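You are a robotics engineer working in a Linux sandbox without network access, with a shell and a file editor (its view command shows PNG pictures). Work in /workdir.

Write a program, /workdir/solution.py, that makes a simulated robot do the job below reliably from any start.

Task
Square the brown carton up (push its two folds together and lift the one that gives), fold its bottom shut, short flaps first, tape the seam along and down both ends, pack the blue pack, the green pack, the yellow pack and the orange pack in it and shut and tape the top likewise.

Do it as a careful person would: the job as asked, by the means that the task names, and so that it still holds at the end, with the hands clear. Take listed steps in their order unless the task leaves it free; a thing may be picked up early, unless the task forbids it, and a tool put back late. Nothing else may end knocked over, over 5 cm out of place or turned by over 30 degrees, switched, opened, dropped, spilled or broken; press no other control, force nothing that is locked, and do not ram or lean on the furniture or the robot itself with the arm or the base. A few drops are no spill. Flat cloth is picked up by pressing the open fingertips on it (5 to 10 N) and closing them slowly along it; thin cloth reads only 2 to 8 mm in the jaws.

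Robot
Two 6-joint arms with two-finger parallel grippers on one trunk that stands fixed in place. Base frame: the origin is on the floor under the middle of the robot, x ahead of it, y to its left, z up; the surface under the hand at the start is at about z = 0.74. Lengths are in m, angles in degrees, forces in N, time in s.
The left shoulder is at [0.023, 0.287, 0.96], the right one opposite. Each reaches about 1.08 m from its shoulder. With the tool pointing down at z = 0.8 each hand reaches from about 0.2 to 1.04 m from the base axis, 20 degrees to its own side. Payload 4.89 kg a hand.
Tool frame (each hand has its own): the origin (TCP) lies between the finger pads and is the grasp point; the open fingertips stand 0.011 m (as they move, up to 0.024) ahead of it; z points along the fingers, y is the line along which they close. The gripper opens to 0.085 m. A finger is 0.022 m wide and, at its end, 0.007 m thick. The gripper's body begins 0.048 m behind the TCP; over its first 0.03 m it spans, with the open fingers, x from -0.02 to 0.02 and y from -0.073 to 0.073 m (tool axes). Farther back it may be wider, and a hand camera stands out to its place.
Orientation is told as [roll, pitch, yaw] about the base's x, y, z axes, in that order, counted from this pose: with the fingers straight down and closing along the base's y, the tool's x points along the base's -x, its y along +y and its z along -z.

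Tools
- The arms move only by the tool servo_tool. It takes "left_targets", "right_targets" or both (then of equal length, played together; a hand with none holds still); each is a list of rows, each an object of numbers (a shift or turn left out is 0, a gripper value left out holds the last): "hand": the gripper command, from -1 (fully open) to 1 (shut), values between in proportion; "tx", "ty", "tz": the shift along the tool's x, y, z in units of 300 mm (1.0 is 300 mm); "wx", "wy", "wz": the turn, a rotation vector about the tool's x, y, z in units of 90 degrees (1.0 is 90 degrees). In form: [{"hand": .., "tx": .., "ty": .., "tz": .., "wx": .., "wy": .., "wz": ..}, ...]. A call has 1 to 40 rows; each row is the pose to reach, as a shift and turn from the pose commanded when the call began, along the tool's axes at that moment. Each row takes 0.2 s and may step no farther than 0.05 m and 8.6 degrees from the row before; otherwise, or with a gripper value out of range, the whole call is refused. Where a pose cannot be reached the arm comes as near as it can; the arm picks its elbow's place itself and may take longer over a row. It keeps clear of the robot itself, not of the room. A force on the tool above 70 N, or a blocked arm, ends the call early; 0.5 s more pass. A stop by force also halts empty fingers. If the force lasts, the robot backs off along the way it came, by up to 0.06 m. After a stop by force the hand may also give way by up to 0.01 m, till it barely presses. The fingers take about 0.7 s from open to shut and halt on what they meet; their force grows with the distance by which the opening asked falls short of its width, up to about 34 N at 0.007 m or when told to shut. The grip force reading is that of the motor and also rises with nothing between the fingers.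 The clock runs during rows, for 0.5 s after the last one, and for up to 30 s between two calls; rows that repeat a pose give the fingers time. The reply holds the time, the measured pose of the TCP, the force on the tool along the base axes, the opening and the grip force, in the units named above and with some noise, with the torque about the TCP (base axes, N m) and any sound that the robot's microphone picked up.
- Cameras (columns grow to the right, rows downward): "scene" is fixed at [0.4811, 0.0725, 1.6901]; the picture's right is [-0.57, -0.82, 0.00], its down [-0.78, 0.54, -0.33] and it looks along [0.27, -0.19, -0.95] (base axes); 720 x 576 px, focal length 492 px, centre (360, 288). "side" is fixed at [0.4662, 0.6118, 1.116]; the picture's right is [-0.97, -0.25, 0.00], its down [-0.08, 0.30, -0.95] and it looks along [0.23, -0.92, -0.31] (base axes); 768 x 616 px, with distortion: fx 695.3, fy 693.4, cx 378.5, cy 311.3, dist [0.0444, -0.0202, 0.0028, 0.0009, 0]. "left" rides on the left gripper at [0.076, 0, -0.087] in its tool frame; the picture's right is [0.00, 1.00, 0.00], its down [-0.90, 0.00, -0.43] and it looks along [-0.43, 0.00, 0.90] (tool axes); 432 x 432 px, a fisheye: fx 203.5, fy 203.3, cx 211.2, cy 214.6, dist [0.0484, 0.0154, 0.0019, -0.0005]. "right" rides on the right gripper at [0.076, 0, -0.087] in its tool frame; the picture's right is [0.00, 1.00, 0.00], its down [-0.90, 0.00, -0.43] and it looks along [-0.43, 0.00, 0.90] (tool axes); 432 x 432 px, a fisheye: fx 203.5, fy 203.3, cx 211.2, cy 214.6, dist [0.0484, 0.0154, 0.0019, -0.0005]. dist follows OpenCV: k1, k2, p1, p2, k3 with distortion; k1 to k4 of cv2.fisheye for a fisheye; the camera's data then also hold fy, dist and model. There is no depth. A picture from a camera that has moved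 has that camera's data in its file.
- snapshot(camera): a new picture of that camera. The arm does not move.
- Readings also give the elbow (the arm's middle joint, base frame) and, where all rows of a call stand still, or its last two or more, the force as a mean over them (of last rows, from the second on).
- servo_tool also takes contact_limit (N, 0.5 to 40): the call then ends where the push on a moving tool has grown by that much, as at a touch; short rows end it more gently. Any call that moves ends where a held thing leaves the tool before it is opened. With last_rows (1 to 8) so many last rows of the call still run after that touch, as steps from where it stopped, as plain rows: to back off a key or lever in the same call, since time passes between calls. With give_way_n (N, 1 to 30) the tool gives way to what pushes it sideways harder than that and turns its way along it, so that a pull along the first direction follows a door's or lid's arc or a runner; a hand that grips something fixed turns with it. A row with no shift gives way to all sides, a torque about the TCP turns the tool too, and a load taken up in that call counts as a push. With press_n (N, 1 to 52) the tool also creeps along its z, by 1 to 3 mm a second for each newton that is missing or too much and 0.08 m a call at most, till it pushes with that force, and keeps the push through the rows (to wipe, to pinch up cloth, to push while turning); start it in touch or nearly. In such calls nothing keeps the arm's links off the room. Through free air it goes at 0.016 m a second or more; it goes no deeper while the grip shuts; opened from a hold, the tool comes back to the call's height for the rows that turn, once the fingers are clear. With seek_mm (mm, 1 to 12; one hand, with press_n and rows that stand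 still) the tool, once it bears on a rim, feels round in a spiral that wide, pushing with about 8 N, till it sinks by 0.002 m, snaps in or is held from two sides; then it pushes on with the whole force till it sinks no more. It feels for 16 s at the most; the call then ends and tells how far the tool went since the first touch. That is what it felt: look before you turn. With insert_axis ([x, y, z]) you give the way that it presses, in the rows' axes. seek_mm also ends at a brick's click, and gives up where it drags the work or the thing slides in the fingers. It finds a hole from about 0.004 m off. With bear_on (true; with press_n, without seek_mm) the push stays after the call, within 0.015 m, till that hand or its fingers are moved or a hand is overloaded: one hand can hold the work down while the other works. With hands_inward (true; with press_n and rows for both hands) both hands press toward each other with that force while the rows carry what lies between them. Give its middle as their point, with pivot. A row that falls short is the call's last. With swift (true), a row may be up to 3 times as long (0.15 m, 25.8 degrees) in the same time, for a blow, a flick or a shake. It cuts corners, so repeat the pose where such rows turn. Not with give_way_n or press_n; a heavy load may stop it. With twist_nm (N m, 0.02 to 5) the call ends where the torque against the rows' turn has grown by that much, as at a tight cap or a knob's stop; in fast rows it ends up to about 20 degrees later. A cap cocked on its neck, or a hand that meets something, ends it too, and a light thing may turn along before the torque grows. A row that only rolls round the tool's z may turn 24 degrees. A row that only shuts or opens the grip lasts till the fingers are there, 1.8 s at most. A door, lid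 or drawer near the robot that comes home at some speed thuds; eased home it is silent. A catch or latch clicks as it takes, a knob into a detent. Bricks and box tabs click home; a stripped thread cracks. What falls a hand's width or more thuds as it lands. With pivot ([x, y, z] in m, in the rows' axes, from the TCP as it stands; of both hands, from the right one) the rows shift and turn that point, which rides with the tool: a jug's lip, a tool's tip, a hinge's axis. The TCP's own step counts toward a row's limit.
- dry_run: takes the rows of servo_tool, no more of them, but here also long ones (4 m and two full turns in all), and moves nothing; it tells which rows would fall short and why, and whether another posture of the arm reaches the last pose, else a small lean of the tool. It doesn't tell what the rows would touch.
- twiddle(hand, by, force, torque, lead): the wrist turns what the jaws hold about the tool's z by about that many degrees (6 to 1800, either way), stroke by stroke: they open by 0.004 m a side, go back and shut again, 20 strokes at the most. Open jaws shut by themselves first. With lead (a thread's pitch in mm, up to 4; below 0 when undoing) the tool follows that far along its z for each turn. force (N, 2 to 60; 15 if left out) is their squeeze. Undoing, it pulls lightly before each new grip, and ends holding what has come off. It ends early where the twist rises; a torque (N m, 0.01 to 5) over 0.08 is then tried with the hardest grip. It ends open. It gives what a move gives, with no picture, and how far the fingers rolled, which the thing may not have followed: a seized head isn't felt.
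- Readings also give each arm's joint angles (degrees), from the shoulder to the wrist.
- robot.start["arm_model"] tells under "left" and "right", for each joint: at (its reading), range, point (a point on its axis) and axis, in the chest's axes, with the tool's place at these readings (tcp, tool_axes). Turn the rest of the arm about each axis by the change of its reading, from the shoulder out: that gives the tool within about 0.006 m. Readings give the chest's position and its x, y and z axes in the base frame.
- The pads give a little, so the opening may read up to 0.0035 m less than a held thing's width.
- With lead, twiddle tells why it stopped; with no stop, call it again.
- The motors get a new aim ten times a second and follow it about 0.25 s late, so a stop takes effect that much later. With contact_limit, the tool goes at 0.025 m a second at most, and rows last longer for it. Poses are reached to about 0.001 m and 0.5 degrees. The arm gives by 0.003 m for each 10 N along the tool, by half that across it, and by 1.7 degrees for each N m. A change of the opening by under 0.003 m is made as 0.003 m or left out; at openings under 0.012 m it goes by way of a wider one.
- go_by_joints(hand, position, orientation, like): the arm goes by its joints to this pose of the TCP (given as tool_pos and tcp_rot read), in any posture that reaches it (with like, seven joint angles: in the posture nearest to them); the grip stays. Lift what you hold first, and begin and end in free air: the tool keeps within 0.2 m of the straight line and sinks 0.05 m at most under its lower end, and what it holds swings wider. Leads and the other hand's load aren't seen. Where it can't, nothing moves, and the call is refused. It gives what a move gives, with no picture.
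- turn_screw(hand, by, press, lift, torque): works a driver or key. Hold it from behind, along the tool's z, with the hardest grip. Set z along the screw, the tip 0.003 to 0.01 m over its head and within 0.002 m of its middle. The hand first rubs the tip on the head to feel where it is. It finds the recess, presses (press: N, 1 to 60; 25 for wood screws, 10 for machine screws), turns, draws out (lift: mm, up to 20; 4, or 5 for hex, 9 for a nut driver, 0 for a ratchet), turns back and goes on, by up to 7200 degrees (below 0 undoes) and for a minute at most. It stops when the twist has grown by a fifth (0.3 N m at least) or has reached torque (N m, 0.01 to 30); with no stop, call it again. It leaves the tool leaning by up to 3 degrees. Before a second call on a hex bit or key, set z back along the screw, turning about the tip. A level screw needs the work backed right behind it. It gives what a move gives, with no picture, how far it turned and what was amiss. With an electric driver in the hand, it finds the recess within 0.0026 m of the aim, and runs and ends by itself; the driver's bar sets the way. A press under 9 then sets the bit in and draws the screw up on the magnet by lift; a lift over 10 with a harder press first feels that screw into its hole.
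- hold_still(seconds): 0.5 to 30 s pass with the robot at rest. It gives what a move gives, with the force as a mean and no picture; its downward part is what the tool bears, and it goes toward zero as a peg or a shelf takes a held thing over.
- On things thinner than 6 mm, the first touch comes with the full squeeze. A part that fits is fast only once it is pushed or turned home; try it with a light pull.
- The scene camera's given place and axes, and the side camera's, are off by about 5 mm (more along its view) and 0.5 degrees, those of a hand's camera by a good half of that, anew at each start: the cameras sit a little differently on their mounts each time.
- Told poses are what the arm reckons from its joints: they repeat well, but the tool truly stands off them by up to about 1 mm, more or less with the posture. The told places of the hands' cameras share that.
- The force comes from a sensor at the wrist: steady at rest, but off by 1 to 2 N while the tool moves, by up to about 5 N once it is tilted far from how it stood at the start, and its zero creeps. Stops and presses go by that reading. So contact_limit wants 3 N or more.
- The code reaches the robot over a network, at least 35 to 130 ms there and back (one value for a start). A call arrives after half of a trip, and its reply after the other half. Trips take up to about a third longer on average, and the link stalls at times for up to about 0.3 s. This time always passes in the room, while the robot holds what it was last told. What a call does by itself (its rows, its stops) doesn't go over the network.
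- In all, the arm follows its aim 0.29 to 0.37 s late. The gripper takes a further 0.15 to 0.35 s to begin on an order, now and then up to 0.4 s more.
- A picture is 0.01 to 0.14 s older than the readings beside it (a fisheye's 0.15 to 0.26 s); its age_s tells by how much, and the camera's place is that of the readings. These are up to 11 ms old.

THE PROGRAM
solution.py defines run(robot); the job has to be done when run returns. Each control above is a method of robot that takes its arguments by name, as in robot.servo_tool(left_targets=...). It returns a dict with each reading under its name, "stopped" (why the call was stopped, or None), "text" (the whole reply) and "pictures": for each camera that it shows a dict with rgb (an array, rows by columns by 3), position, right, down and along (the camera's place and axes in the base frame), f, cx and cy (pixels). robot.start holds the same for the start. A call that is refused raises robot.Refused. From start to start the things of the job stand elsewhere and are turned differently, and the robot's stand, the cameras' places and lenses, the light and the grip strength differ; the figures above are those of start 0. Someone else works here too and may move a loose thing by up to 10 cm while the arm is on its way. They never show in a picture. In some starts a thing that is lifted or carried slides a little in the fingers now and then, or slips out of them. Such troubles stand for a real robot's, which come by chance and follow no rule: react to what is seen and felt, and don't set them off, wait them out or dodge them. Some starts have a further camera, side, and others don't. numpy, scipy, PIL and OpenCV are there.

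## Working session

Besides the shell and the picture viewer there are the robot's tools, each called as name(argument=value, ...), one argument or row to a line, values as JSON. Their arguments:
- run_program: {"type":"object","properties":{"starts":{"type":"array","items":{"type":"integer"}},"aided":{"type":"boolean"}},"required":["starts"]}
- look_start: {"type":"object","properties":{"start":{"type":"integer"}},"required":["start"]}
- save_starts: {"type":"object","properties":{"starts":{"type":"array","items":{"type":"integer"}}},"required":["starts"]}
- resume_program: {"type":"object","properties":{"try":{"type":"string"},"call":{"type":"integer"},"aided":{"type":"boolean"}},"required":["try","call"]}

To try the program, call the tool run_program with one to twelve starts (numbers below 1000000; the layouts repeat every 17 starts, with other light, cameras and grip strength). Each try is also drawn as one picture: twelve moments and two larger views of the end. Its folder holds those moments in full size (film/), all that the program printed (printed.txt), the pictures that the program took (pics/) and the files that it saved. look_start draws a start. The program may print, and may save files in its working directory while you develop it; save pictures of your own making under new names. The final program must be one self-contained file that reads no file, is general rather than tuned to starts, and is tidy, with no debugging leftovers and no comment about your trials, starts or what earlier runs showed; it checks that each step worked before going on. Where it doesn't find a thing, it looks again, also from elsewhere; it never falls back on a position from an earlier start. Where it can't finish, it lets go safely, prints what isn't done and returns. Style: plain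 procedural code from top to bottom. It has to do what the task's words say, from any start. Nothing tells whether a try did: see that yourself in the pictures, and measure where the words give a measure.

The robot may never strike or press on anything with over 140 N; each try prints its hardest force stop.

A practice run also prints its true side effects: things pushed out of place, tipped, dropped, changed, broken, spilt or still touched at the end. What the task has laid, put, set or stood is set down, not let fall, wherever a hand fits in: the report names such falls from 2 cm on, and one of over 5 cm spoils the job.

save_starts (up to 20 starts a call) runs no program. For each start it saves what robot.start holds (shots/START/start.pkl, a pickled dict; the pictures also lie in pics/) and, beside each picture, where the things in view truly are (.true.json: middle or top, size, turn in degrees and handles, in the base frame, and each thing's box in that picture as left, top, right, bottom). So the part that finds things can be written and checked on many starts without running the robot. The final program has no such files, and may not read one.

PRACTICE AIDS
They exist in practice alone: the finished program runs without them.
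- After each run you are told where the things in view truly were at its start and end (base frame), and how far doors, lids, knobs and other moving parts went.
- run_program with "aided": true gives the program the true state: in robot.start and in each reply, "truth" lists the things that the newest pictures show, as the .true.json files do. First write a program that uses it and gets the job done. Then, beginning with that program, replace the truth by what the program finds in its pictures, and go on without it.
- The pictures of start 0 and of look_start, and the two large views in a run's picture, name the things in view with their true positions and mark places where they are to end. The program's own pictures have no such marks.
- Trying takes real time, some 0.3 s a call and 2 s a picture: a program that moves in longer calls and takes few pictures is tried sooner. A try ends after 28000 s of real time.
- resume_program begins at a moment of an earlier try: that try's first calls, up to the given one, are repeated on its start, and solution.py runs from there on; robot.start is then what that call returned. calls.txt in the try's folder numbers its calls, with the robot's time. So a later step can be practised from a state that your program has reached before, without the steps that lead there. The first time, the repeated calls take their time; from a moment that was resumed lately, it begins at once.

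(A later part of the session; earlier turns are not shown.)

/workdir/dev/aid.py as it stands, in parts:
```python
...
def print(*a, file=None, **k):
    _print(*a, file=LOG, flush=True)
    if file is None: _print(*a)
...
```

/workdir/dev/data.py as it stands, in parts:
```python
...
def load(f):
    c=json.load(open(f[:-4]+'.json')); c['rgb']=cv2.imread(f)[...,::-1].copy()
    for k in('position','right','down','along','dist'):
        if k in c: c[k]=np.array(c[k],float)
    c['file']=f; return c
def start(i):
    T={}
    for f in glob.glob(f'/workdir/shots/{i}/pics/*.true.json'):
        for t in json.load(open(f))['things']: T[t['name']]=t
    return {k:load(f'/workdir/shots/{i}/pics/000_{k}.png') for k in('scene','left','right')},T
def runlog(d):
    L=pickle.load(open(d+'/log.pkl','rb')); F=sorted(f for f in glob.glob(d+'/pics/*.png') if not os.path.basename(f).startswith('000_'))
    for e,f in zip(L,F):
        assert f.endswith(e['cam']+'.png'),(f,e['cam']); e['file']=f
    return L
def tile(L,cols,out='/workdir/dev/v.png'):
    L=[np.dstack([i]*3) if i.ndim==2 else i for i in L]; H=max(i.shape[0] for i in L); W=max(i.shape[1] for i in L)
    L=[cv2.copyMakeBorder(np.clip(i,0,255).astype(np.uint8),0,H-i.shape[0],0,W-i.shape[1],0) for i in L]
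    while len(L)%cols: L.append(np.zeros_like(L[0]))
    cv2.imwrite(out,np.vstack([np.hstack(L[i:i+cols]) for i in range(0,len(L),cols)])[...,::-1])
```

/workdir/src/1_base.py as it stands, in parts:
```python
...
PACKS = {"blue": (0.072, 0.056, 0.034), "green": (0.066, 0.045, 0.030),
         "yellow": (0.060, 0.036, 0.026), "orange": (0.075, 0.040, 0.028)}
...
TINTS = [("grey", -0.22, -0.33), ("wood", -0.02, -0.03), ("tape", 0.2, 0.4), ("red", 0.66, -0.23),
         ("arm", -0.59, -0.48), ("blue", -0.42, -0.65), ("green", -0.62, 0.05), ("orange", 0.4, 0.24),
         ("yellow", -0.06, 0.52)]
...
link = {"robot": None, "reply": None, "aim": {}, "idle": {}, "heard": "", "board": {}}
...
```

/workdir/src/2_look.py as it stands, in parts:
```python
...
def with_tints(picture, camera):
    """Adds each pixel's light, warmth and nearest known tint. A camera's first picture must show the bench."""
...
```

```bash
cd /workdir; cat src/4_carton.py src/5_tape.py
```

```text
# ---------------------------------------------------------------- room on the bench

def pack_balls(but=None):
    return [[*frame[:3, 3], np.hypot(*size[:2]) / 2] for name, (frame, size) in world["packs"].items() if name != but]


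def gun_balls():
    parts = [(HUB, ROLL_RADIUS), (ROLLER, 0.02), (HANDLE_END, 0.015), (GUN_GRIP + [-0.03, 0, 0], 0.02)]
    return [[*place(world["gun"], point), radius] for point, radius in parts]


def lying_depth():
    """The x of a lying carton: at the bench's front, so that wrists below the bench's top have room."""
    return max(world["edge"] + 0.065, 0.6)


def opening_place(flat):
    """Where to slide the flat carton to have room for a hand at each fold; None if it lies well enough."""
    balls = pack_balls() + gun_balls()
    half = np.array([FLAT_LENGTH / 2, HALF_HEIGHT + FLAP, 0.1])
    x = lying_depth()

    def merit(goal):
        way = min(clearance(between(flat, goal, share), half, balls) for share in (0.2, 0.4, 0.6, 0.8, 1.0))
        folds = clearance(goal, np.array([FLAT_LENGTH / 2 + 0.035, 0.04, 0.1]), balls)
        return (min(way, 0.015) + min(folds, 0.03) - 0.4 * abs(goal[0, 3] - x) - 0.03 * abs(goal[1, 3] + 0.17)
                - 0.0004 * abs(heading_of(goal) + 90))

    best = max((level_pose(x, y, heading) for y in np.arange(-0.5, 0.0, 0.01) for heading in (-100, -90, -80)),
               key=merit)
    return None if merit(flat) > merit(best) - 0.009 else best


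def standing_place(state, heading):
    """Where the carton is set down: as near the robot's middle as the packs leave room for it and the hands."""
    x = lying_depth() if state in ("tube", "on its side") else max(world["edge"] + 0.115, 0.71)
    half = np.array([0.175, 0.125, 0.2] if state == "on its side" else [0.115, 0.085, 0.2])
    room = 0.045 if state == "upright" else 0.015
    wanted = -0.1 if world["packs"] else world["carton"][1, 3]

    def merit(goal):
        return (min(clearance(goal, half, pack_balls()), room) + min(clearance(goal, half, gun_balls()), 0.05)
                - 0.1 * abs(goal[1, 3] - wanted) - 2 * max(0, -0.31 - goal[1, 3]) * (state != "on its side"))

    return max((level_pose(x, y, heading, CENTRE_HEIGHT[state]) for y in np.arange(-0.45, 0.0, 0.005)), key=merit)


# ---------------------------------------------------------------- squaring the carton up

def slide_flat(flat, goal):
    """Slides and turns the flat carton on the bench, under a fingertip of each hand."""
    spots = {"left": [-0.13, -0.015, FLAT_THICKNESS], "right": [0.09, -0.015, FLAT_THICKNESS]}
    leans = {"left": toward(-35) * 0.7, "right": toward(10) * 0.4}

    def fingers_on(frame, above):
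        return {hand: touching(place(frame, spots[hand]) + UP * above, UP,
                               tool_axes(leans[hand] - UP, -leans[hand]), SHUT) for hand in HANDS}

    grip(left=SHUT, right=SHUT)
    come_down(0.92, **fingers_on(flat, 0.012))
    tare(*HANDS)
    move(step=0.004, **fingers_on(flat, 0.0))
    depths = {hand: bear(hand, 8) for hand in HANDS}
    # The fingertips creep on the board, so they go a little farther than the carton has to.
    way = [fingers_on(between(flat, goal, share), 0.0) for share in np.linspace(0, 1.1, 9)[1:]]
    move(step=0.01, **{hand: [shifted(step[hand], -UP * depths[hand]) for step in way] for hand in HANDS})
    rise(0.92, *HANDS)


def push_folds(flat):
    """Pushes the two folds together, lifts the right one, and bends it past square against its spring."""
    u, v = flat[:3, 0], flat[:3, 1]
    hinge, wall, opening = np.array([0.03, 0.003]), 0.149, 0.05

    def drift(angle):
        return u * 0.06 * np.clip((angle - 50) / 35, 0, 1)

    def left(beyond, angle=0.0, height=0.001):
        axes = tool_axes(blend(blend(-UP, v, 20), u, np.clip((angle - 50) * 0.6, 0, 20)), -u)
        height += FINGER_WIDTH / 2 * abs(axes[2, 0]) + FINGER_THICKNESS * abs(axes[2, 1])
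        return touching(place(flat, [-FLAT_LENGTH / 2 - beyond, 0, height]) + drift(angle), -u, axes, SHUT)

    def right(along, height, angle=0.0):
        axes = tool_axes(blend(-UP, u, np.clip((angle - 10) * 0.55, 0, 45)), u)
        pad = [-FINGER_WIDTH / 2, 0, fingertips(opening) - 0.008]
        return tool_with(pad, place(flat, [along, 0, height]) + drift(angle), axes)

    def on_arc(angle, press):
        fold = hinge + wall * toward(angle)[:2]
        share = np.clip((angle - 70) / 15, 0, 1)
        outward = unit(unit(fold + [FLAT_LENGTH / 2, -hinge[1]]) * (1 - share) + np.array([0.2, 1]) * share)
        return right(*(fold - outward * press), angle)

    grip(left=SHUT, right=opening)
    come_down(0.92, left=left(0.012, height=0.03), right=right(FLAT_LENGTH / 2 + 0.012, 0.04))
    tare(*HANDS)
    move(step=0.008, left=left(0.012), right=right(FLAT_LENGTH / 2 + 0.012, 0.009))
    if max(push_on(hand, UP) for hand in HANDS) > 12:
        raise Trouble("a finger has come down on the carton")
    move(step=0.003, left=left(-0.005), right=right(FLAT_LENGTH / 2 - 0.014, 0.009))
    if push_on("right", u) < 8:
        raise Trouble("the folds are not between the fingers")
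    angles = (10, 20, 35, 50, 60, 70, 80, 86)
    move(step=0.01, left=[left(-0.003, angle) for angle in angles],
         right=[on_arc(angle, 0.011 if angle < 30 else 0.004 if angle < 60 else 0) for angle in angles])
    move(left=[shifted(link["aim"]["left"], UP * up - u * back) for up, back in ((0.05, 0.04), (0.22, 0.22))])
    move(step=0.01, right=[on_arc(angle, 0.003) for angle in (100, 115, 130, 140)])
    move(step=0.01, right=[on_arc(angle, -0.003) for angle in (130, 115, 100, 90)])
    move(step=0.02, right=shifted(link["aim"]["right"], UP * 0.03))
    rise(1.02, "right")
    return shifted(flat, drift(90) - u * 0.07 + UP * CENTRE_HEIGHT["tube"])


def square_up():
    for _ in range(3):
        flat = see_carton("flat", "tube")
        if world["state"] == "tube":
            return
        goal = opening_place(flat)
        if goal is None:
            break
        slide_flat(flat, goal)
        world["carton"] = goal
    else:
        flat = see_carton("flat")
    world["carton"] = push_folds(flat)
    see_carton("tube", "flat")
    if world["state"] != "tube":
        raise Trouble("the carton has fallen flat again")


# ---------------------------------------------------------------- turning the carton over

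def squeezing(box, pitch, beyond):
    """Both hands at the carton's end walls, pitched about the seam; at pitch 0 they point down."""
    poses = {}
    for hand, side in zip(HANDS, (-1, 1)):
        outward = side * box[:3, 0]
        axes = tool_axes(blend(blend(-UP, -box[:3, 1], pitch), -outward, 30), outward)
        wall = box[:3, 3] + outward * (HALF_LENGTH + BOARD / 2 + beyond)
        poses[hand] = tool_with([-FINGER_WIDTH / 2, 0, fingertips(0.06)], wall, axes)
    return poses


def carrying(box, goal, pitch, roll):
    """The paths of the two hands that carry the squeezed carton to the goal, rolling it away from the robot."""
    start = squeezing(box, pitch, -0.004)
    low, high = box[2, 3] - BENCH, goal[2, 3] - BENCH
    paths = {hand: [] for hand in HANDS}
    for share in np.linspace(0, 1, 13):
        frame = between(box, goal, share)
        frame[2, 3] = BENCH + 0.012 + blend(low, high, roll * share)
        motion = frame @ pose([0, 0, 0], turn([1, 0, 0], -roll * share)) @ np.linalg.inv(box)
        for hand in HANDS:
            paths[hand].append(motion @ start[hand])
    return paths


def pitch_for(box, goal, roll):
    """A pitch of the hands with which both arms can carry the carton to the goal, or None."""
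    for pitch in (-70, -62, -78, -85) if roll else (-35, -25, -45, -15, -55):
        first, last = squeezing(box, pitch, 0.025), squeezing(goal, pitch + roll, 0.025)
        paths = carrying(box, goal, pitch, roll)
        if all(reaches(hand, first[hand], *paths[hand][::3], last[hand]) for hand in HANDS):
            return pitch
    return None


def carry(box, goal, roll):
    """Squeezes the end walls, which also squares the carton, and moves it to the goal."""
    pitch = pitch_for(box, goal, roll)
    if pitch is None:
        raise Trouble("the carton is out of reach")
    grip(left=0.06, right=0.06)
    travel(**{hand: raised(hand, target, box[2, 3] + 0.19) for hand, target in squeezing(box, pitch, 0.045).items()})
    move(step=0.025, **squeezing(box, pitch, 0.022))
    tare(*HANDS)
    move(step=0.005, **squeezing(box, pitch, -0.004))
    if push_on("right", box[:3, 0]) - push_on("left", box[:3, 0]) < 8:
        raise Trouble("the carton is not between the hands")
    move(step=0.02, **carrying(box, goal, pitch, roll))
    move(step=0.005, **{hand: [squeezing(goal, pitch + roll, beyond)[hand] for beyond in (-0.004, 0.022)]
                        for hand in HANDS})
    move(**{hand: raised(hand, target, goal[2, 3] + 0.19)
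            for hand, target in squeezing(goal, pitch + roll, 0.04).items()})
    world["carton"] = goal


def roll_over(before, after):
    """Rolls the carton a quarter turn about its seam."""
    box = see_carton(before, after)
    if world["state"] == after:
        return
    if abs(heading_of(box) + 90) > 18 or box[0, 3] > 0.85:
        carry(box, standing_place(before, -85), 0)
        box = see_carton(before)
    headings = (-90, -80, -70) if after == "on its side" else (WORK_HEADING, -60, -75, -90)
    goals = [standing_place(after, heading) for heading in headings]
    goal = next((goal for goal in goals if pitch_for(box, goal, 90) is not None), goals[-1])
    carry(box, goal, 90)
    see_carton(after, before)
    if world["state"] != after:
        raise Trouble("the carton has not rolled over")


def set_for_work(state):
    """Brings the carton to the place and heading at which it is folded and taped."""
    for _ in range(3):
        box, goal = see_carton(state), standing_place(state, WORK_HEADING)
        distance, angle = gap_between(box, goal)
        if distance < 0.025 and angle < 7:
            return box
        carry(box, goal, 0)
    raise Trouble("the carton does not stay in its place")


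# ---------------------------------------------------------------- folding

def on_flap(hinge, inward, angle, out, axes, opening, finger=0):
    """The tool pose that has a fingertip on the outer face of a flap, this far out from its hinge."""
    normal = blend(-inward, UP, angle)
    return touching(hinge + out * blend(UP, inward, angle) + normal * BOARD / 2, normal, axes, opening, finger)


def fold_short_flaps(box):
    """Folds both short flaps at once; the open right hand is left holding the two down."""
    along, across = box[:3, 0], box[:3, 1]
    upright = tool_axes(-UP, -across)

    def far(angle):
        hinge = place(box, [HALF_LENGTH, -0.03, SHORT_HINGE])
        return on_flap(hinge, -along, angle, 0.06, upright, OPEN, np.sign(upright[:, 1] @ along))

    def near(angle):
        hinge, out = place(box, [-HALF_LENGTH, -0.03, SHORT_HINGE]), np.interp(angle, [10, 80], [0.058, 0.028])
        return on_flap(hinge, along, angle, out, tool_axes(along * 0.8 - UP, -along), SHUT)

    grip(left=SHUT, right=OPEN)
    come_down(box[2, 3] + 0.19, left=near(-20), right=far(-20))
    tare(*HANDS)
    move(step=0.008, left=[near(angle) for angle in (0, 15, 30, 50, 70, 90, 97)],
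         right=[far(angle) for angle in (0, 15, 30, 42, 52, 62, 75, 85, 96)])
    if not 1.5 < push_on("right", UP) < 30:
        raise Trouble("the short flaps are not down")
    move(left=[shifted(near(97), UP * up - along * back) for up, back in ((0.03, 0.03), (0.12, 0.05))])


def fold_long_flap(hand, box, side, leans):
    """Folds one long flap with the shut fingers, pushing through the carton's middle, and bears on it."""
    along, inward = box[:3, 0], -side * box[:3, 1]
    hinge = place(box, [0, side * HALF_WIDTH, HALF_HEIGHT])

    def sweep(lean):
        axes = tool_axes(along * lean + inward * 0.42 - UP, -along if hand == "left" else -inward)
        path = [on_flap(hinge, inward, angle, np.interp(angle, [0, 90], [0.064, 0.053]), axes, SHUT)
                for angle in (-20, 0, 15, 30, 45, 60, 75, 90)]
        return [shifted(path[0], UP * 0.035)] + path

    path = sweep(least_lean(hand, sweep, leans))
    grip(**{hand: SHUT})
    if gap_between(link["aim"][hand], path[0])[0] > 0.3:
        travel(**{hand: raised(hand, path[0], box[2, 3] + 0.19)})
    move(**{hand: path[:2]})
    tare(hand)
    if move(step=0.008, touch=25, **{hand: path[2:]}):
        raise Trouble("a long flap jams")
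    bear(hand, 13)


def fold_flaps(box):
    """Folds the short flaps, then the long ones; the left hand is left holding both long ones down."""
    along, across = box[:3, 0], box[:3, 1]
    holding = not world["short flaps in"]
    if holding:
        fold_short_flaps(box)
    fold_long_flap("left", box, 1, (0.6, 0.8, 1.0, 1.2, 1.4))
    world["short flaps in"] = True
    if holding:
        box = shifted(box, -across * 0.006)
        move(step=0.02, right=[shifted(link["aim"]["right"], by) for by in (UP * 0.02, UP * 0.1 - across * 0.02)])
    fold_long_flap("right", box, -1, (-0.15,))

    opening, axes = 0.05, tool_axes(along * 0.7 - UP, -along)

    def astride(angle):
        out = np.interp(angle, [30, 90], [0.06, HALF_WIDTH - (opening + FINGER_THICKNESS) / 2])
        hinge = place(box, [-0.085, HALF_WIDTH, HALF_HEIGHT])
        return on_flap(hinge, -across, angle, out, axes, opening, np.sign(axes[:, 1] @ across))

    move(step=0.015, left=[shifted(link["aim"]["left"], UP * up + across * out)
                           for up, out in ((0.02, 0.005), (0.045, 0.03))])
    grip(left=opening)
    move(left=astride(20))
    tare("left")
    move(step=0.008, left=[astride(angle) for angle in (45, 60, 75, 90)])
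    bear("left", 10)
    rise(box[2, 3] + 0.19, "right")
    bear("left", 18)
    tips = place(tool_pose("left"), [0, 0, fingertips(opening)])
    if abs(tips[2] - box[2, 3] - HALF_HEIGHT - 0.008) > 0.012:
        raise Trouble("the long flaps are not flat")
    world["carton"] = box


# ---------------------------------------------------------------- taping

def holds_gun():
    return abs(reading("right", "finger_gap") - HANDLE_SIZE[1]) < 0.007


def take_gun():
    """Picks the gun up by its handle, and notes where it belongs."""
    grip(right=0.065)
    for _ in range(4):
        grasp = see_gun() @ gun_hold()
        come_down(1.0, right=shifted(grasp, UP * 0.06))
        if not move(step=0.005, touch=8, right=grasp):
            grip(right=SHUT)
            handle = see_handle() if holds_gun() else None
            if handle is not None and abs(handle[:3]).max() < 10:
                if world["gun home"] is None:
                    world["gun home"] = world["gun"] @ pose([handle[0] / 1000, 0, 0], np.eye(3))
                world.update({"held": "gun", "handle as taken": handle})
                move(step=0.01, right=shifted(grasp, UP * 0.03))
                rise(0.97, "right")
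                if holds_gun():
                    return
            grip(right=0.065)
        rise(1.0, "right")
    raise Trouble("the tape gun cannot be picked up")


def put_gun_back():
    home = world["gun home"]
    travel(right=raised("right", home @ gun_hold(), 1.0))
    rest = home @ see_gun_hold()
    move(step=0.025, right=shifted(rest, UP * 0.025))
    if not holds_gun():
        raise Trouble("the tape gun has slipped out of the fingers")
    move(step=0.004, touch=3, right=shifted(rest, -UP * 0.008))
    grip(right=0.06)
    world.update({"gun": home, "gun home": None, "held": None})
    rise(1.0, "right")


def gun_at(box, along, height, lean):
    """The gun with its roller at this place over the seam, its handle leaning the way it travels."""
    x, z = blend(-UP, box[:3, 0], lean), -box[:3, 1]
    return tool_with(ROLLER, place(box, [along, 0, height]), np.column_stack([x, np.cross(z, x), z]))


def lay_strip(box):
    """Rolls the tape up the far end wall, along the seam and down the near end wall, and cuts it."""
    along, across = box[:3, 0], box[:3, 1]

    def roll(*stations, step=0.005):
        hold = shifted(see_gun_hold(), toward(0) * trim)
        move(step=step, swing=3, right=[gun_at(box, *station) @ hold for station in stations])
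        if not holds_gun():
            raise Trouble("the tape gun has slipped out of the fingers")

    trim = 0.0
    travel(right=gun_at(box, 0.16, 0.1, 0) @ gun_hold())
    roll((0.14, 0.0, 0), step=0.02)
    roll((0.135, -0.005, 0))
    tare("right")
    link["heard"] = ""
    roll((0.114, -0.005, 0))
    box = shifted(box, -along * (bear("right", 6, along, give=0.0015) - 0.006))
    roll((0.108, 0.024, 0), (0.110, 0.04, 10), (0.112, 0.052, 20), (0.112, 0.058, 20), (0.108, 0.0605, 20),
         (0.102, 0.060, 20), (0.09, 0.058, 20), (0.075, 0.057, 20))
    trim = bear("right", 6, give=0.0006, deepest=0.008)
    roll((0.05, 0.057, 25), (0.02, 0.057, 25), step=0.008)
    if "rip" not in link["heard"]:
        raise Trouble("no tape comes off the roll")

    def beside(lean):
        axes = tool_axes(along * lean - across * 0.6 - UP, -along)
        return [touching(place(box, [-0.05, 0.058, HALF_HEIGHT + above]), UP, axes, SHUT) for above in (0.04, 0.014, 0.002)]

    path = beside(least_lean("left", beside, (0.5, 0.7, 0.9, 1.1)))
    move(step=0.008, left=shifted(link["aim"]["left"], UP * 0.04 - along * 0.02))
    grip(left=SHUT)
    move(left=path[:2])
    tare("left")
    move(step=0.004, left=path[2])
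    bear("left", 14)

    roll((-0.02, 0.056, 30), (-0.06, 0.056, 40), (-0.1, 0.056, 50), step=0.008)
    roll((-0.112, 0.058, 58), (-0.121, 0.056, 58), (-0.123, 0.048, 58), (-0.121, 0.04, 58), (-0.114, 0.035, 58),
         (-0.114, -0.006, 58), step=0.004)
    link["heard"] = ""
    for lean in (50, 45, 41, 37, 33):
        roll((-0.114, -0.006, lean))
        if "snap" in link["heard"]:
            break
    roll((-0.13, -0.003, lean), (-0.15, 0.0, lean))
    move(step=0.02, right=shifted(link["aim"]["right"], UP * 0.1))


def shut_and_tape(before, after):
    fold_flaps(see_carton(after) if world["short flaps in"] else set_for_work(before))
    box = see_carton(after)
    take_gun()
    lay_strip(box)
    rise(box[2, 3] + 0.16, "left")
    park("left")
    put_gun_back()
    check_tape(see_carton(after))
    world["short flaps in"] = False
```

```bash
cd /workdir; cat src/6_packs.py src/7_run.py; cat dev/vis.py dev/v8.py dev/bv.sh dev/aid.py dev/aid3.py dev/res.py; ls dev runs
```

```text
# ---------------------------------------------------------------- packing

def pack_hold(size, side, lean):
    """The pose of the tool in a pack's frame: across its width, the camera to one end and the wrist leaning there."""
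    camera_side = side * toward(0)
    return pose([0, 0, 0.028 - size[2] / 2], tool_axes(blend(-UP, -camera_side, lean), camera_side))


def hand_clearance(name, grasp):
    """The smallest gap between a hand at this pose and the carton, the other packs and the bench."""
    balls = np.column_stack([place(grasp, HAND_BALLS[:, :3]), HAND_BALLS[:, 3]])
    blocks = [(frame, np.array(size) / 2) for other, (frame, size) in world["packs"].items() if other != name]
    blocks += [(world["carton"], OPEN_CARTON), (level_pose(0, 0, 0), np.array([9, 9, 0]))]
    return min(clearance(block, half, balls) for block, half in blocks)


def place_in_carton(size, side):
    """The frame of a pack on the lower of two piles, turned so that the hand's camera is toward the middle."""
    end = min((-1, 1), key=lambda end: round(pile_at(place(world["carton"], [end * 0.048, 0, 0])), 3))
    point = place(world["carton"], [end * 0.048, 0, 0])
    return level_pose(*point[:2], heading_of(world["carton"]) + 90 + 90 * end * side, pile_at(point) + size[2] / 2)


def workable(hand, name, grasp):
    """Whether the hand can get to this pose on the bench, and away from it, past the carton."""
    hover = shifted(grasp, UP * 0.09)
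    if hand_clearance(name, grasp) < 0.004 or not reaches(hand, grasp, hover):
        return False
    way = np.linspace(hover[:3, 3], raised(hand, hover, 0.99)[:3, 3], 5)
    return clearance(world["carton"], OPEN_CARTON, np.column_stack([way, np.full(5, 0.05)])) > 0


def direct_way(name, frame, size):
    """The hand and the side of a hold with which the pack goes straight into the carton, if any does."""
    ways = []
    for hand, side in [(hand, side) for hand in HANDS for side in (1, -1)]:
        hold = pack_hold(size, side, 12)
        inside = place_in_carton(size, side) @ hold
        if workable(hand, name, frame @ hold) and reaches(hand, inside, shifted(inside, UP * 0.2)):
            ways.append((min(hand_clearance(name, frame @ hold), 0.02), posture(hand, frame @ hold)[2], hand, side))
    return (*max(ways)[2:], 12, None) if ways else None


def relay_way(name, frame, size):
    """A hand, a hold and a free place on the bench from which the pack can go on into the carton."""
    spots = [level_pose(world["edge"] + ahead, y, 0, size[2] / 2)
             for ahead in (0.06, 0.11, 0.16, 0.21) for y in np.arange(-0.45, 0.15, 0.04)]
    spots = [spot for spot in spots
             if clearance(spot, np.zeros(3), pack_balls(but=name) + gun_balls()) > 0.075
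             and clearance(world["carton"], OPEN_CARTON, [*spot[:3, 3], 0]) > 0.08]
    spots.sort(key=lambda spot: gap_between(spot, frame)[0] + 2 * np.linalg.norm(spot[:3, 3] - shoulder("right")))
    for hand, side, lean in [(hand, side, lean) for lean in (12, -10, 25, -25) for hand in HANDS for side in (1, -1)]:
        hold = pack_hold(size, side, lean)
        if not workable(hand, name, frame @ hold):
            continue
        for goal in [spot @ pose([0, 0, 0], turn(UP, heading_of(frame) + swing))
                     for spot in spots for swing in (0, 30, -30, 60, -60, 90, -90)]:
            if workable(hand, name, goal @ hold) and direct_way(name, goal, size):
                return hand, side, lean, goal
    return None


def draw_nearer(name, frame, size):
    """Slides a pack that neither hand can take toward the robot and away from the carton, under a fingertip."""
    hand = "left" if frame[1, 3] > world["carton"][1, 3] else "right"
    outward = unit((frame[:3, 3] - shoulder(hand)) * [1, 1, 0])

    def merit(slide):
        balls = [[*(frame[:3, 3] + slide * share), 0.045] for share in (0.3, 0.6, 1.0)]
        return (min(clearance(world["carton"], OPEN_CARTON, balls), 0.05) - 0.3 * slide @ outward
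                + min(clearance(shifted(frame, slide), np.array(size) / 2, pack_balls(but=name)), 0.02)
                - max(0, world["edge"] + 0.05 - frame[0, 3] - slide[0]))

    slide = max((toward(heading) * 0.1 for heading in range(90, 271, 15)), key=merit)

    def on_top(lean):
        axes = tool_axes(outward * lean - UP, -outward)
        return [touching(place(frame, [0, 0, size[2] / 2 + above]), UP, axes, SHUT) for above in (0.015, 0.0)]

    above, on = on_top(least_lean(hand, on_top, (0.3, 0.5, 0.7, 0.9)))
    grip(**{hand: SHUT})
    come_down(0.99, **{hand: above})
    tare(hand)
    move(step=0.004, **{hand: on})
    bear(hand, 5)
    move(step=0.01, **{hand: shifted(link["aim"][hand], slide)})
    rise(0.99, hand)
    park(hand)
    world["packs"][name] = shifted(frame, slide), size


def holds_pack(hand, size):
    return abs(reading(hand, "finger_gap") - size[1]) < 0.008


def take_pack(name):
    """Picks a pack up. Returns the hand, its hold and, if it cannot go straight in, a place to relay it to."""
    frame, size = world["packs"][name]
    for _ in range(5):
        way = direct_way(name, frame, size) or relay_way(name, frame, size)
        if way is None:
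            draw_nearer(name, frame, size)
            frame, size = see_pack(name)
            continue
        hand, side, lean, relay = way
        hold = pack_hold(size, side, lean)
        grip(**{hand: size[1] + 0.02})
        come_down(1.0, **{hand: shifted(frame @ hold, UP * 0.09)})
        seen = note_packs(snapshot(hand), name)
        if seen is not None and world["packs"][name][1] == size:
            seen = min((seen, seen @ pose([0, 0, 0], turn(UP, 180))), key=lambda one: gap_between(frame, one)[1])
            shift, angle = gap_between(frame, seen)
            if shift < 0.02 and angle < 12:
                frame = seen
                break
        rise(1.0, hand)
        park(hand)
        frame, size = see_pack(name)
    else:
        raise Trouble(f"the {name} pack cannot be reached")
    move(step=0.02, **{hand: shifted(frame @ hold, UP * 0.04)})
    if move(step=0.005, touch=6, **{hand: frame @ hold}):
        raise Trouble(f"the fingers have come down on the {name} pack")
    grip(**{hand: SHUT})
    if not holds_pack(hand, size):
        raise Trouble(f"the {name} pack is not between the fingers")
    world["packs"][name], world["held"] = (frame, size), (name, hand, hold)
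    move(step=0.015, **{hand: shifted(frame @ hold, UP * 0.08)})
    rise(0.99, hand)
    return hand, side, hold, relay


def set_down(name, hand, goal, hold, clear):
    """Lowers the held pack, upright over the last stretch (clear), onto what lies under the goal, and lets go."""
    size = world["packs"][name][1]
    travel(**{hand: raised(hand, goal @ hold, 0.99)})
    if holds_pack(hand, size):
        move(step=0.02, **{hand: [shifted(goal @ hold, UP * above) for above in (clear, 0.03)]})
    if not holds_pack(hand, size):
        raise Trouble(f"the {name} pack has slipped out of the fingers")
    move(step=0.004, touch=3, **{hand: shifted(goal @ hold, -UP * 0.015)})
    grip(**{hand: size[1] + 0.012})
    world["packs"][name], world["held"] = (goal, size), None
    move(step=0.02, **{hand: shifted(goal @ hold, UP * clear)})
    rise(0.99, hand)


def pack_one(name):
    park(*HANDS)
    for _ in range(4):
        if in_carton(see_pack(name)[0][:3, 3]):
            world["packed"][name] = world["packs"].pop(name)
            return
        hand, side, hold, relay = take_pack(name)
        size = world["packs"][name][1]
        goal = place_in_carton(size, side) if relay is None else relay
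        set_down(name, hand, goal, hold, 0.19 if relay is None else 0.09)
        park(hand)
    raise Trouble(f"the {name} pack is not in the carton")


# ---------------------------------------------------------------- the job

def withdraw(hand):
    """Backs a hand away from whatever it touches, and up."""
    here = link["aim"][hand] = tool_pose(hand)
    if here[2, 3] < 1.05:
        move(step=0.015, **{hand: shifted(here, UP * 0.01 - here[:3, 2] * 0.025)})
        move(step=0.02, **{hand: raised(hand, link["aim"][hand], 1.05)})


def let_go():
    """Puts back what a hand still holds, and parks both hands."""
    held, world["held"] = world["held"], None
    withdraw("left")
    if held == "gun" and holds_gun():
        park("left")
        link["aim"]["right"] = tool_pose("right")
        move(step=0.01, right=shifted(link["aim"]["right"], UP * 0.12))
        put_gun_back()
    withdraw("right")
    if held not in (None, "gun"):
        name, hand, hold = held
        if holds_pack(hand, world["packs"][name][1]):
            set_down(name, hand, world["packs"][name][0], hold, 0.09)
    park(*HANDS)


def attempt(title, step, *arguments):
    """Does a step, again if it has not worked; tells whether it is done."""
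    for _ in range(5):
        try:
            step(*arguments)
            return True
        except Trouble as trouble:
            print(f"Trying to {title}: {trouble}.")
        try:
            let_go()
        except Trouble as trouble:
            print(f"Drawing the hands back: {trouble}.")
    return False


def run(robot):
    link.update(robot=robot, reply=robot.start)
    steps = [("draw the hands back", let_go),
             ("find the things on the bench", survey),
             ("square the carton up", square_up),
             ("stand it bottom up", roll_over, "tube", "standing"),
             ("shut and tape its bottom", shut_and_tape, "standing", "bottom up"),
             ("lay it on its side", roll_over, "bottom up", "on its side"),
             ("stand it upright", roll_over, "on its side", "upright"),
             ("set it ready for packing", set_for_work, "upright"),
             *[(f"pack the {name} pack", pack_one, name) for name in PACKS],
             ("shut and tape its top", shut_and_tape, "upright", "closed"),
             ("take the hands clear", let_go)]
    for number, step in enumerate(steps):
        if not attempt(*step):
            print("Not done:", "; ".join(title for title, *_ in steps[number:]) + ".")
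            return
    print("The carton is packed, shut and taped.")
import sys,time; sys.path.insert(0,'/workdir/dev')
from data import *
for f in ('1_base','2_look','3_see'): exec(compile(open(f'/workdir/src/{f}.py').read(),f,'exec'))
src=open('/workdir/dev/aid.py').read(); exec(src[src.index('def true_carton'):])
np.set_printoptions(precision=1,suppress=True,linewidth=170)
EDGES = [0.544, 0.638, 0.56, 0.61, 0.64, 0.592, 0.602, 0.70, 0.556, 0.51, 0.70, 0.55, 0.55, 0.552, 0.58, 0.596, 0.608]
def err(F,G,mod=360):
    if F is None: return '   none        '
    d=(F-G)[:2,3]*1000; return '%5.1f %5.1f %5.1f'%(*d,(heading_of(F)-heading_of(G)+mod/2)%mod-mod/2)
from L import project as proj
PAL=np.array([(90,90,90),(190,160,120),(160,90,20),(255,0,0),(120,220,255),(0,0,255),(0,170,0),(255,255,0),(255,140,0)],np.uint8)
def draw_block(im,p,F,spans,h,col,k=1):
    for e in BLOCK_EDGES:
        P=(e+(e==0)*np.linspace(-1,1,9)[:,None])@spans.T@F[:3,:3].T+[F[0,3],F[1,3],BENCH+h]
        cv2.polylines(im,[np.round((proj(p,P)+.5)*k-.5).astype(np.int32)],False,col,1)
    return im
def warm(p): return np.dstack([np.clip(110+p['warmth']*600,0,255).astype(np.uint8)]*3).copy()
from vis import *
res={n:[] for n in PACKS}; false=[]
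for d in sys.argv[1:]:
    L=runlog(glob.glob('/workdir/runs/'+d)[0]); link['board']={}
    for e in L:
        if e['cam'] in link['board'] and not (e['world']['state']=='upright' or 12<e['n']<24): continue
        p=with_tints(load(e['file']),e['cam']); world.update(e['world'])
        if not world['edge'] or e['n']>275: continue
        for n in PACKS:
            if n in world['packed']: continue
            t=e['truth'].get(n+' pack'); s,F,sz=find_pack(p,n)
            ok=F is not None and t and np.linalg.norm(F[:3,3]-t['centre'])<.017
            if F is not None and not ok and s>.4: false.append('%s%d:%.2f'%(n[0],e['n'],s))
            if t and np.linalg.norm((t['centre']-p['position'])[:2])<.2: res[n].append('%d:%.2f%s'%(e['n'],s,'' if ok else '!'))
for n in res: print(n,*res[n])
print('false',*false)
#!/bin/bash
# real vision + logging (works aided or not); extra files may override run
cd /workdir; cat src/[1-7]_*.py dev/aid.py dev/aid3.py "$@" > solution.py; python3 -m py_compile solution.py
# ---------------------------------------------------------------- DEV: truth in place of vision
import pickle, sys
np.set_printoptions(precision=4, suppress=True, linewidth=170)
DEV = {"n": 0, "log": [], "truth": {}, "fake": None, "seen": {}}
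_servo = servo
LOG = open("moves.txt", "w"); _print = print
def print(*a, file=None, **k):
    _print(*a, file=LOG, flush=True)
    if file is None: _print(*a)
def where():
    f = sys._getframe(2); out = []
    while f:
        if f.f_code.co_name not in ("move", "servo", "run", "<module>", "<dictcomp>") and f.f_code.co_filename == where.__code__.co_filename: out.append("%s:%d" % (f.f_code.co_name, f.f_lineno))
        f = f.f_back
    return " ".join(out[:3])
def servo(**a):
    r = _servo(**a); DEV["n"] += 1
    if DEV["fake"] is None:
        odd = [l[:150] for l in r["text"].split("\n") if l.startswith("heard") or "out of reach" in l]
        if True:
            print(file=LOG, flush=True, *["%d t%.0f %s |" % (DEV["n"], r["time"], where())], *["%s %s F%s g%.4f" % (h[0], r[h + "_tool_pos"], r[h + "_wrist_force"], r[h + "_finger_gap"]) for h in HANDS], *[(r["stopped"] or "")[:90]], *odd)
    return r
def snapshot(camera):
    r = link["robot"].snapshot(camera=camera); p = r["pictures"][camera]; DEV["n"] += 1; t = r.get("truth") or []
    if isinstance(t, dict): t = t.get("things", t)
    DEV["truth"] = {x["name"]: x for x in t}; DEV["seen"].update(DEV["truth"])
    if DEV["fake"] is None:
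        DEV["log"].append(dict(n=DEV["n"], cam=camera, where=where(), truth=DEV["truth"], world=pickle.loads(pickle.dumps(world)), tool={h: tool_pose(h) for h in HANDS}, gap={h: float(reading(h, "finger_gap")) for h in HANDS}))
        pickle.dump(DEV["log"], open("log.pkl", "wb"))
    return p
def true_carton(T, state):
    if state == "flat":
        if "brown carton" in T: t = T["brown carton"]; return level_pose(*t["centre"][:2], t["yaw"]) @ pose([.075, 0, 0], np.eye(3))
        t = T["brown carton inside"]; return level_pose(*t["top"][:2], t["yaw"]) @ pose([.075, .042, 0], np.eye(3))
    A = []; B = []
    for e, s in (("bottom", -1), ("top", 1)):
        for n, p in (("front", [0, s * .048, -.0768]), ("back", [0, s * .048, .0768]), ("left", [-.1068, s * .0435, 0]), ("right", [.1068, s * .0435, 0])):
            t = T.get(f"brown carton {n} {e} flap")
            if t: A.append(p); B.append(t["pivot"])
    for n, p in (("", [0, 0, -.0768]), (" back wall", [0, 0, .0768]), (" left wall", [-.1068, 0, 0]), (" right wall", [.1068, 0, 0])):
        t = T.get("brown carton" + n)
        if t: A.append(p); B.append(t["centre"])
    A = np.array(A); B = np.array(B); R = Rotation.align_vectors(B - B.mean(0), A - A.mean(0))[0].as_matrix()
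    c = B.mean(0) - R @ A.mean(0)
    F = level_pose(c[0], c[1], heading_of(R), c[2] - BENCH)
    return F
def flap_text(T):
    return {n.replace("brown carton ", "").replace(" flap", "").replace(" bottom", "B").replace(" top", "T"): t["now"] for n, t in T.items() if "now" in t and abs(t["now"]) > .9 and n[-9:] not in ("back wall", "left wall")}
def true_thing(T, name, height):
    t = T[name]; return level_pose(*t["centre"][:2], t["yaw"], height)
def say(tag, F, *more):
    if DEV["fake"] is None: print("   >>", tag, F[:3, 3], "%.1f" % heading_of(F), *more)

# ---------------------------------------------------------------- DEV: real vision, logged against the truth
def snapshot(camera, raw=snapshot):
    return with_tints(raw(camera), camera)
def mm(F, G, mod=360): return "%.1f %.1f h%.1f" % (*((F - G)[:2, 3] * 1000), (heading_of(F) - heading_of(G) + mod / 2) % mod - mod / 2)
def note(*a): print("   >>", DEV["n"], *a, file=LOG)
def find_carton(picture, state, guess, reach, swing, raw=find_carton):
    s, F = raw(picture, state, guess, reach, swing); e = ""
    try: e = mm(F, true_carton(DEV["truth"], state))
    except Exception: pass
    note("carton", state, "%.2f" % s, F[:2, 3], "%.1f" % heading_of(F), "| moved", mm(F, guess), "| err", e, "slots %.2f" % slots_shown(picture, F) if state == "flat" else "", flap_text(DEV["truth"]))
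    return s, F
def find_gun(picture, raw=find_gun):
    F = raw(picture); note("gun", None if F is None else (F[:2, 3], round(heading_of(F))), mm(F, true_thing(DEV["truth"], "red tape gun", 0)) if F is not None and "red tape gun" in DEV["truth"] else "")
    return F
def find_pack(picture, name, raw=find_pack):
    s, F, size = raw(picture, name); t = DEV["truth"].get(name + " pack")
    note(name, "%.2f" % s, "" if F is None else F[:3, 3], "" if size in (None, PACKS[name]) else size, t and F is not None and mm(F, true_thing(DEV["truth"], name + " pack", 0), 180), t and (t["centre"], t["tilt"]))
    return s, F, size
def see_handle(raw=see_handle):
    q = raw(); t = DEV["truth"].get("red tape gun")
    note("handle", q.round(1), t and ((place(gun_hold(), place(np.linalg.inv(tool_pose("right")), t["centre"])) * 1000).round(1), t["tilt"]))
    return q
def tape_shown(picture, box, a, b, raw=tape_shown):
    v = raw(picture, box, a, b); note("tape", v); return v
_attempt = attempt
def attempt(title, *a):
    DEV.setdefault("marks", {})[title] = (DEV["n"], pickle.loads(pickle.dumps(world)), dict(link["board"])); pickle.dump((DEV["marks"], link["robot"].start.get("arm_model")), open("marks.pkl", "wb")); print("== %d %s" % (DEV["n"], title), file=LOG)
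    return _attempt(title, *a)
"""res.py RUN 'step title part' : appends a resume shim to solution.py, prints the call number"""
import sys,glob,pickle,base64
d=sorted(glob.glob('/workdir/runs/%s*'%sys.argv[1]))[0]; marks,am=pickle.load(open(d+'/marks.pkl','rb'))
t=[k for k in marks if sys.argv[2] in k][0]; n,w,bd=marks[t]
blob=base64.b64encode(pickle.dumps((w,am,bd))).decode()
open('/workdir/solution.py','a').write('''
import base64
_run, _att = run, attempt
def attempt(title, *a):
    if title == %r: DEV["go"] = True
    return _att(title, *a) if DEV.get("go") else True
def run(robot):
    w, am, link["board"] = pickle.loads(base64.b64decode(%r)); world.update(w); DEV["n"] = %d
    robot.start.update({"arm_model": am, "chest position": [0, 0, .96], "chest axes": np.eye(3)})
    link.update(robot=robot); servo(left_targets=[{"tx": 0.}], right_targets=[{"tx": 0.}]); robot.start.update({k: v for k, v in link["reply"].items() if k != "pictures"})
    for h in HANDS: link["aim"][h] = tool_pose(h)
    _run(robot)
'''%(t,blob,n))
print(d.split('/')[-1],n)
dev:
L.py
aid.py
aid2.py
aid3.py
all.sh
b.sh
ba.sh
bf.sh
bv.sh
cam.py
card.png
col.py
data.py
e1.py
e10.py
e11.py
e12.py
e13.py
e14.py
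e15.py
e16.py
e17.py
e2.py
e3.py
e4.py
e5.py
e6.py
e7.py
e8.py
e9.py
fake.py
fake2.py
g.py
gun.png
kin.py
lay.py
lib.py
m0.png
m1.png
m2.png
mont.py
moves.txt
mv.py
p.py
res.py
show.py
t.py
v.png
v1.py
v2.py
v3.py
v4.py
v5.py
v6.py
v7.py
v8.py
vis.py
w.py

runs:
002_start0
003_start3
004_start3
005_start3
006_start3
007_start3
008_start3
009_start3
010_start3
011_start3
012_start3
013_start3
014_start3
015_start3
016_start3
017_start3
018_start3
019_start3
020_start3
021_start3
022_start3
023_start0
024_start0
025_start0
026_start10
026_start6
027_start0
027_start3
```

```bash
cd /workdir/dev; cat data.py; cat > v9.py <<'E'
from vis import *
ims=[]
for d,ns in (('027_start3',None),('027_start0',None),('026_start10',None),('026_start6',None)):
    L=runlog(glob.glob('/workdir/runs/'+d)[0]); link['board']={}
    print(d,[(e['n'],e['cam'][0]) for e in L if e['cam']=='left'])
E
python3 v9.py
```

```text
import glob,json,pickle,os,numpy as np,cv2
def load(f):
    c=json.load(open(f[:-4]+'.json')); c['rgb']=cv2.imread(f)[...,::-1].copy()
    for k in('position','right','down','along','dist'):
        if k in c: c[k]=np.array(c[k],float)
    c['file']=f; return c
def start(i):
    T={}
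    for f in glob.glob(f'/workdir/shots/{i}/pics/*.true.json'):
        for t in json.load(open(f))['things']: T[t['name']]=t
    return {k:load(f'/workdir/shots/{i}/pics/000_{k}.png') for k in('scene','left','right')},T
def runlog(d):
    L=pickle.load(open(d+'/log.pkl','rb')); F=sorted(f for f in glob.glob(d+'/pics/*.png') if not os.path.basename(f).startswith('000_'))
    for e,f in zip(L,F):
        assert f.endswith(e['cam']+'.png'),(f,e['cam']); e['file']=f
    return L
def tile(L,cols,out='/workdir/dev/v.png'):
    L=[np.dstack([i]*3) if i.ndim==2 else i for i in L]; H=max(i.shape[0] for i in L); W=max(i.shape[1] for i in L)
    L=[cv2.copyMakeBorder(np.clip(i,0,255).astype(np.uint8),0,H-i.shape[0],0,W-i.shape[1],0) for i in L]
    while len(L)%cols: L.append(np.zeros_like(L[0]))
    cv2.imwrite(out,np.vstack([np.hstack(L[i:i+cols]) for i in range(0,len(L),cols)])[...,::-1])
027_start3 [(14, 'l'), (16, 'l'), (19, 'l'), (21, 'l'), (156, 'l'), (192, 'l'), (197, 'l'), (211, 'l'), (213, 'l'), (217, 'l'), (220, 'l'), (225, 'l'), (239, 'l'), (242, 'l'), (247, 'l'), (261, 'l'), (263, 'l'), (267, 'l'), (269, 'l')]
027_start0 [(14, 'l'), (16, 'l'), (19, 'l'), (21, 'l'), (23, 'l'), (160, 'l'), (197, 'l'), (219, 'l'), (241, 'l')]
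026_start10 []
026_start6 []
```

```bash
cd /workdir/dev; cat > v9.py <<'E'
from vis import *
ims=[]
for d,ns in (('027_start3',(14,192,261)),('027_start0',(14,241))):
    L=runlog(glob.glob('/workdir/runs/'+d)[0]); link['board']={}
    for e in L:
        if e['cam']!='left': continue
        if e['n'] not in ns: continue
        p=with_tints(load(e['file']),e['cam'])
        for n in PACKS:
            t=e['truth'].get(n+' pack')
            if not t: ims.append(np.zeros((280,280,3))); continue
            u=proj(p,np.array([t['centre']]))[0].round().astype(int)
            im=cv2.copyMakeBorder(p['rgb'],40,40,40,40,0)[u[1]+5:u[1]+75,u[0]+5:u[0]+75]
            ims.append(cv2.resize(im,None,fx=4,fy=4,interpolation=cv2.INTER_NEAREST) if im.size else np.zeros((280,280,3)))
    print(link['board'])
tile(ims,4)
E
python3 v9.py
```

```text
{'left': array([0.1654, 0.2873], dtype=float32)}
{'left': array([0.2062, 0.3582], dtype=float32)}
```

View /workdir/dev/v.png

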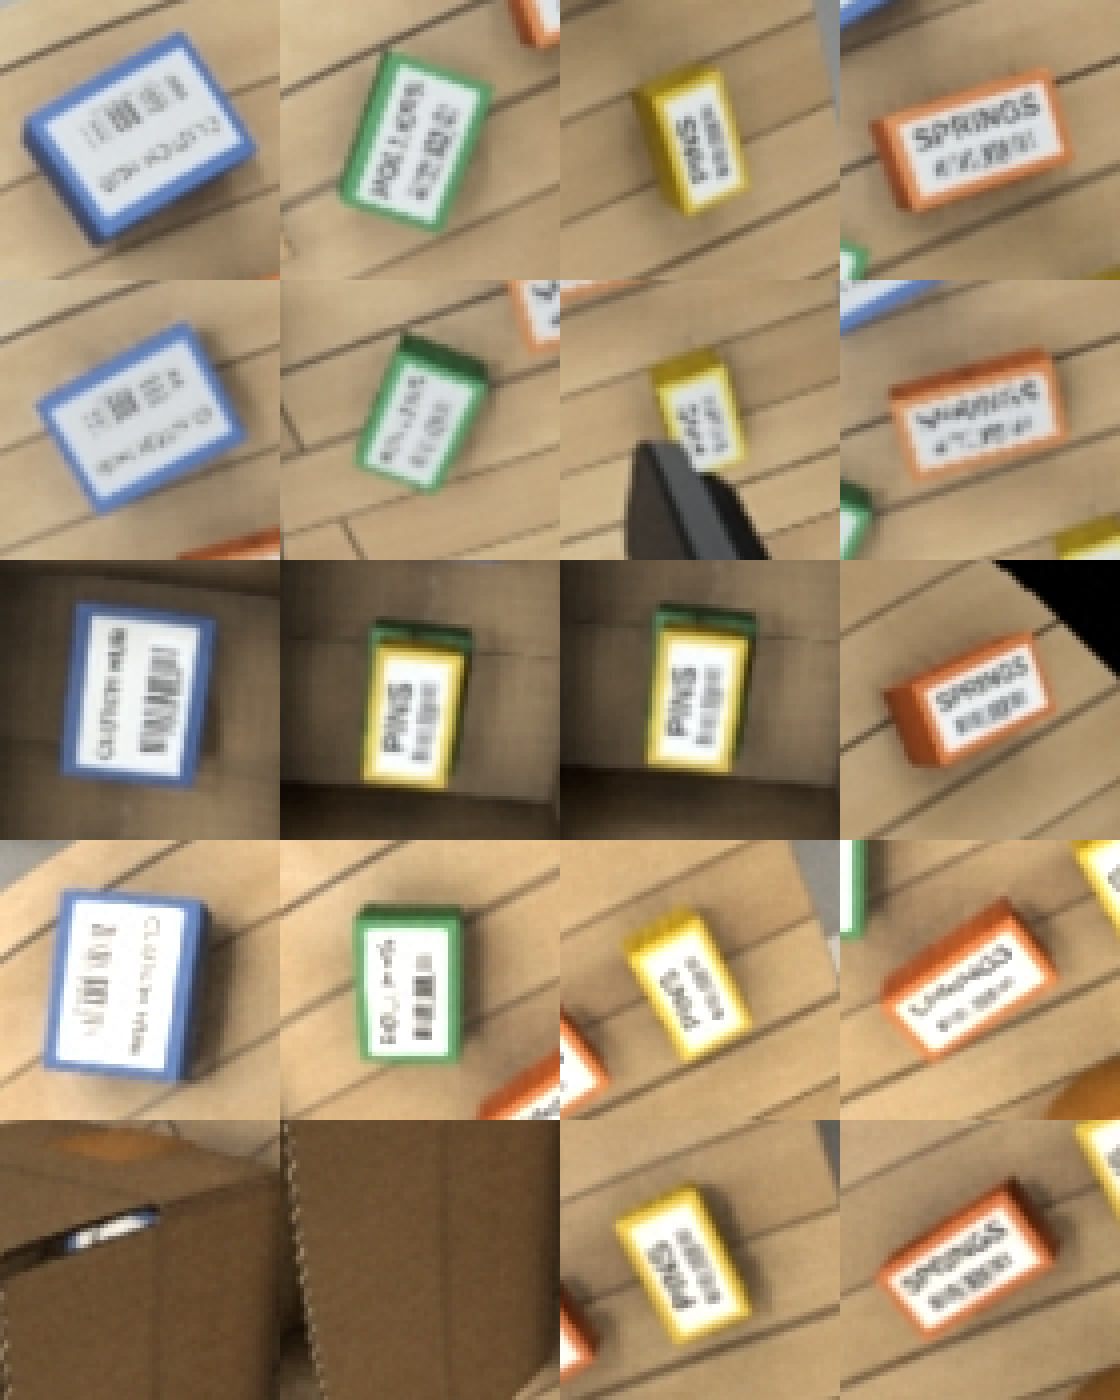

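```bash
cd /workdir/dev; cat > v9.py <<'E'
from vis import *
# scatter of raw tints round each pack, per start (left camera at the start)
ims=[]
for i in range(17):
    P,T=start(i); link['board']={}
    p=P['left']; q=with_tints(p,'left'); 
    logs=np.log(cv2.GaussianBlur(p['rgb'].astype(np.float32),(0,0),.6)+4); t=logs[...,:2]-logs[...,1:]-link['board']['left']
    sc=np.full((260,260,3),255,np.uint8)
    def px(v): return (np.array([v[...,0]*160+130,130-v[...,1]*160]).T).round().astype(int)
    for n,col in (('yellow',(200,180,0)),('orange',(255,80,0)),('green',(0,160,0)),('blue',(0,0,255))):
        x=T.get(n+' pack')
        if not x: continue
        u=proj(p,np.array([x['centre']]))[0].round().astype(int)
        if not (20<u[0]<412 and 20<u[1]<412): continue
        for a in px(t[u[1]-20:u[1]+20,u[0]-20:u[0]+20].reshape(-1,2)):
            if 0<=a.min() and a.max()<260: sc[a[1],a[0]]=col
    for nm,*k in TINTS: cv2.circle(sc,tuple(map(int,px(np.array([k]))[0])),3,(0,0,0),1)
    cv2.putText(sc,'%d %.2f %.2f'%(i,*link['board']['left']),(2,12),0,.4,(0,0,0)); sc[0]=0; sc[:,0]=0
    ims.append(sc)
tile(ims,5)
E
python3 v9.py
```

```text
(no output)
```

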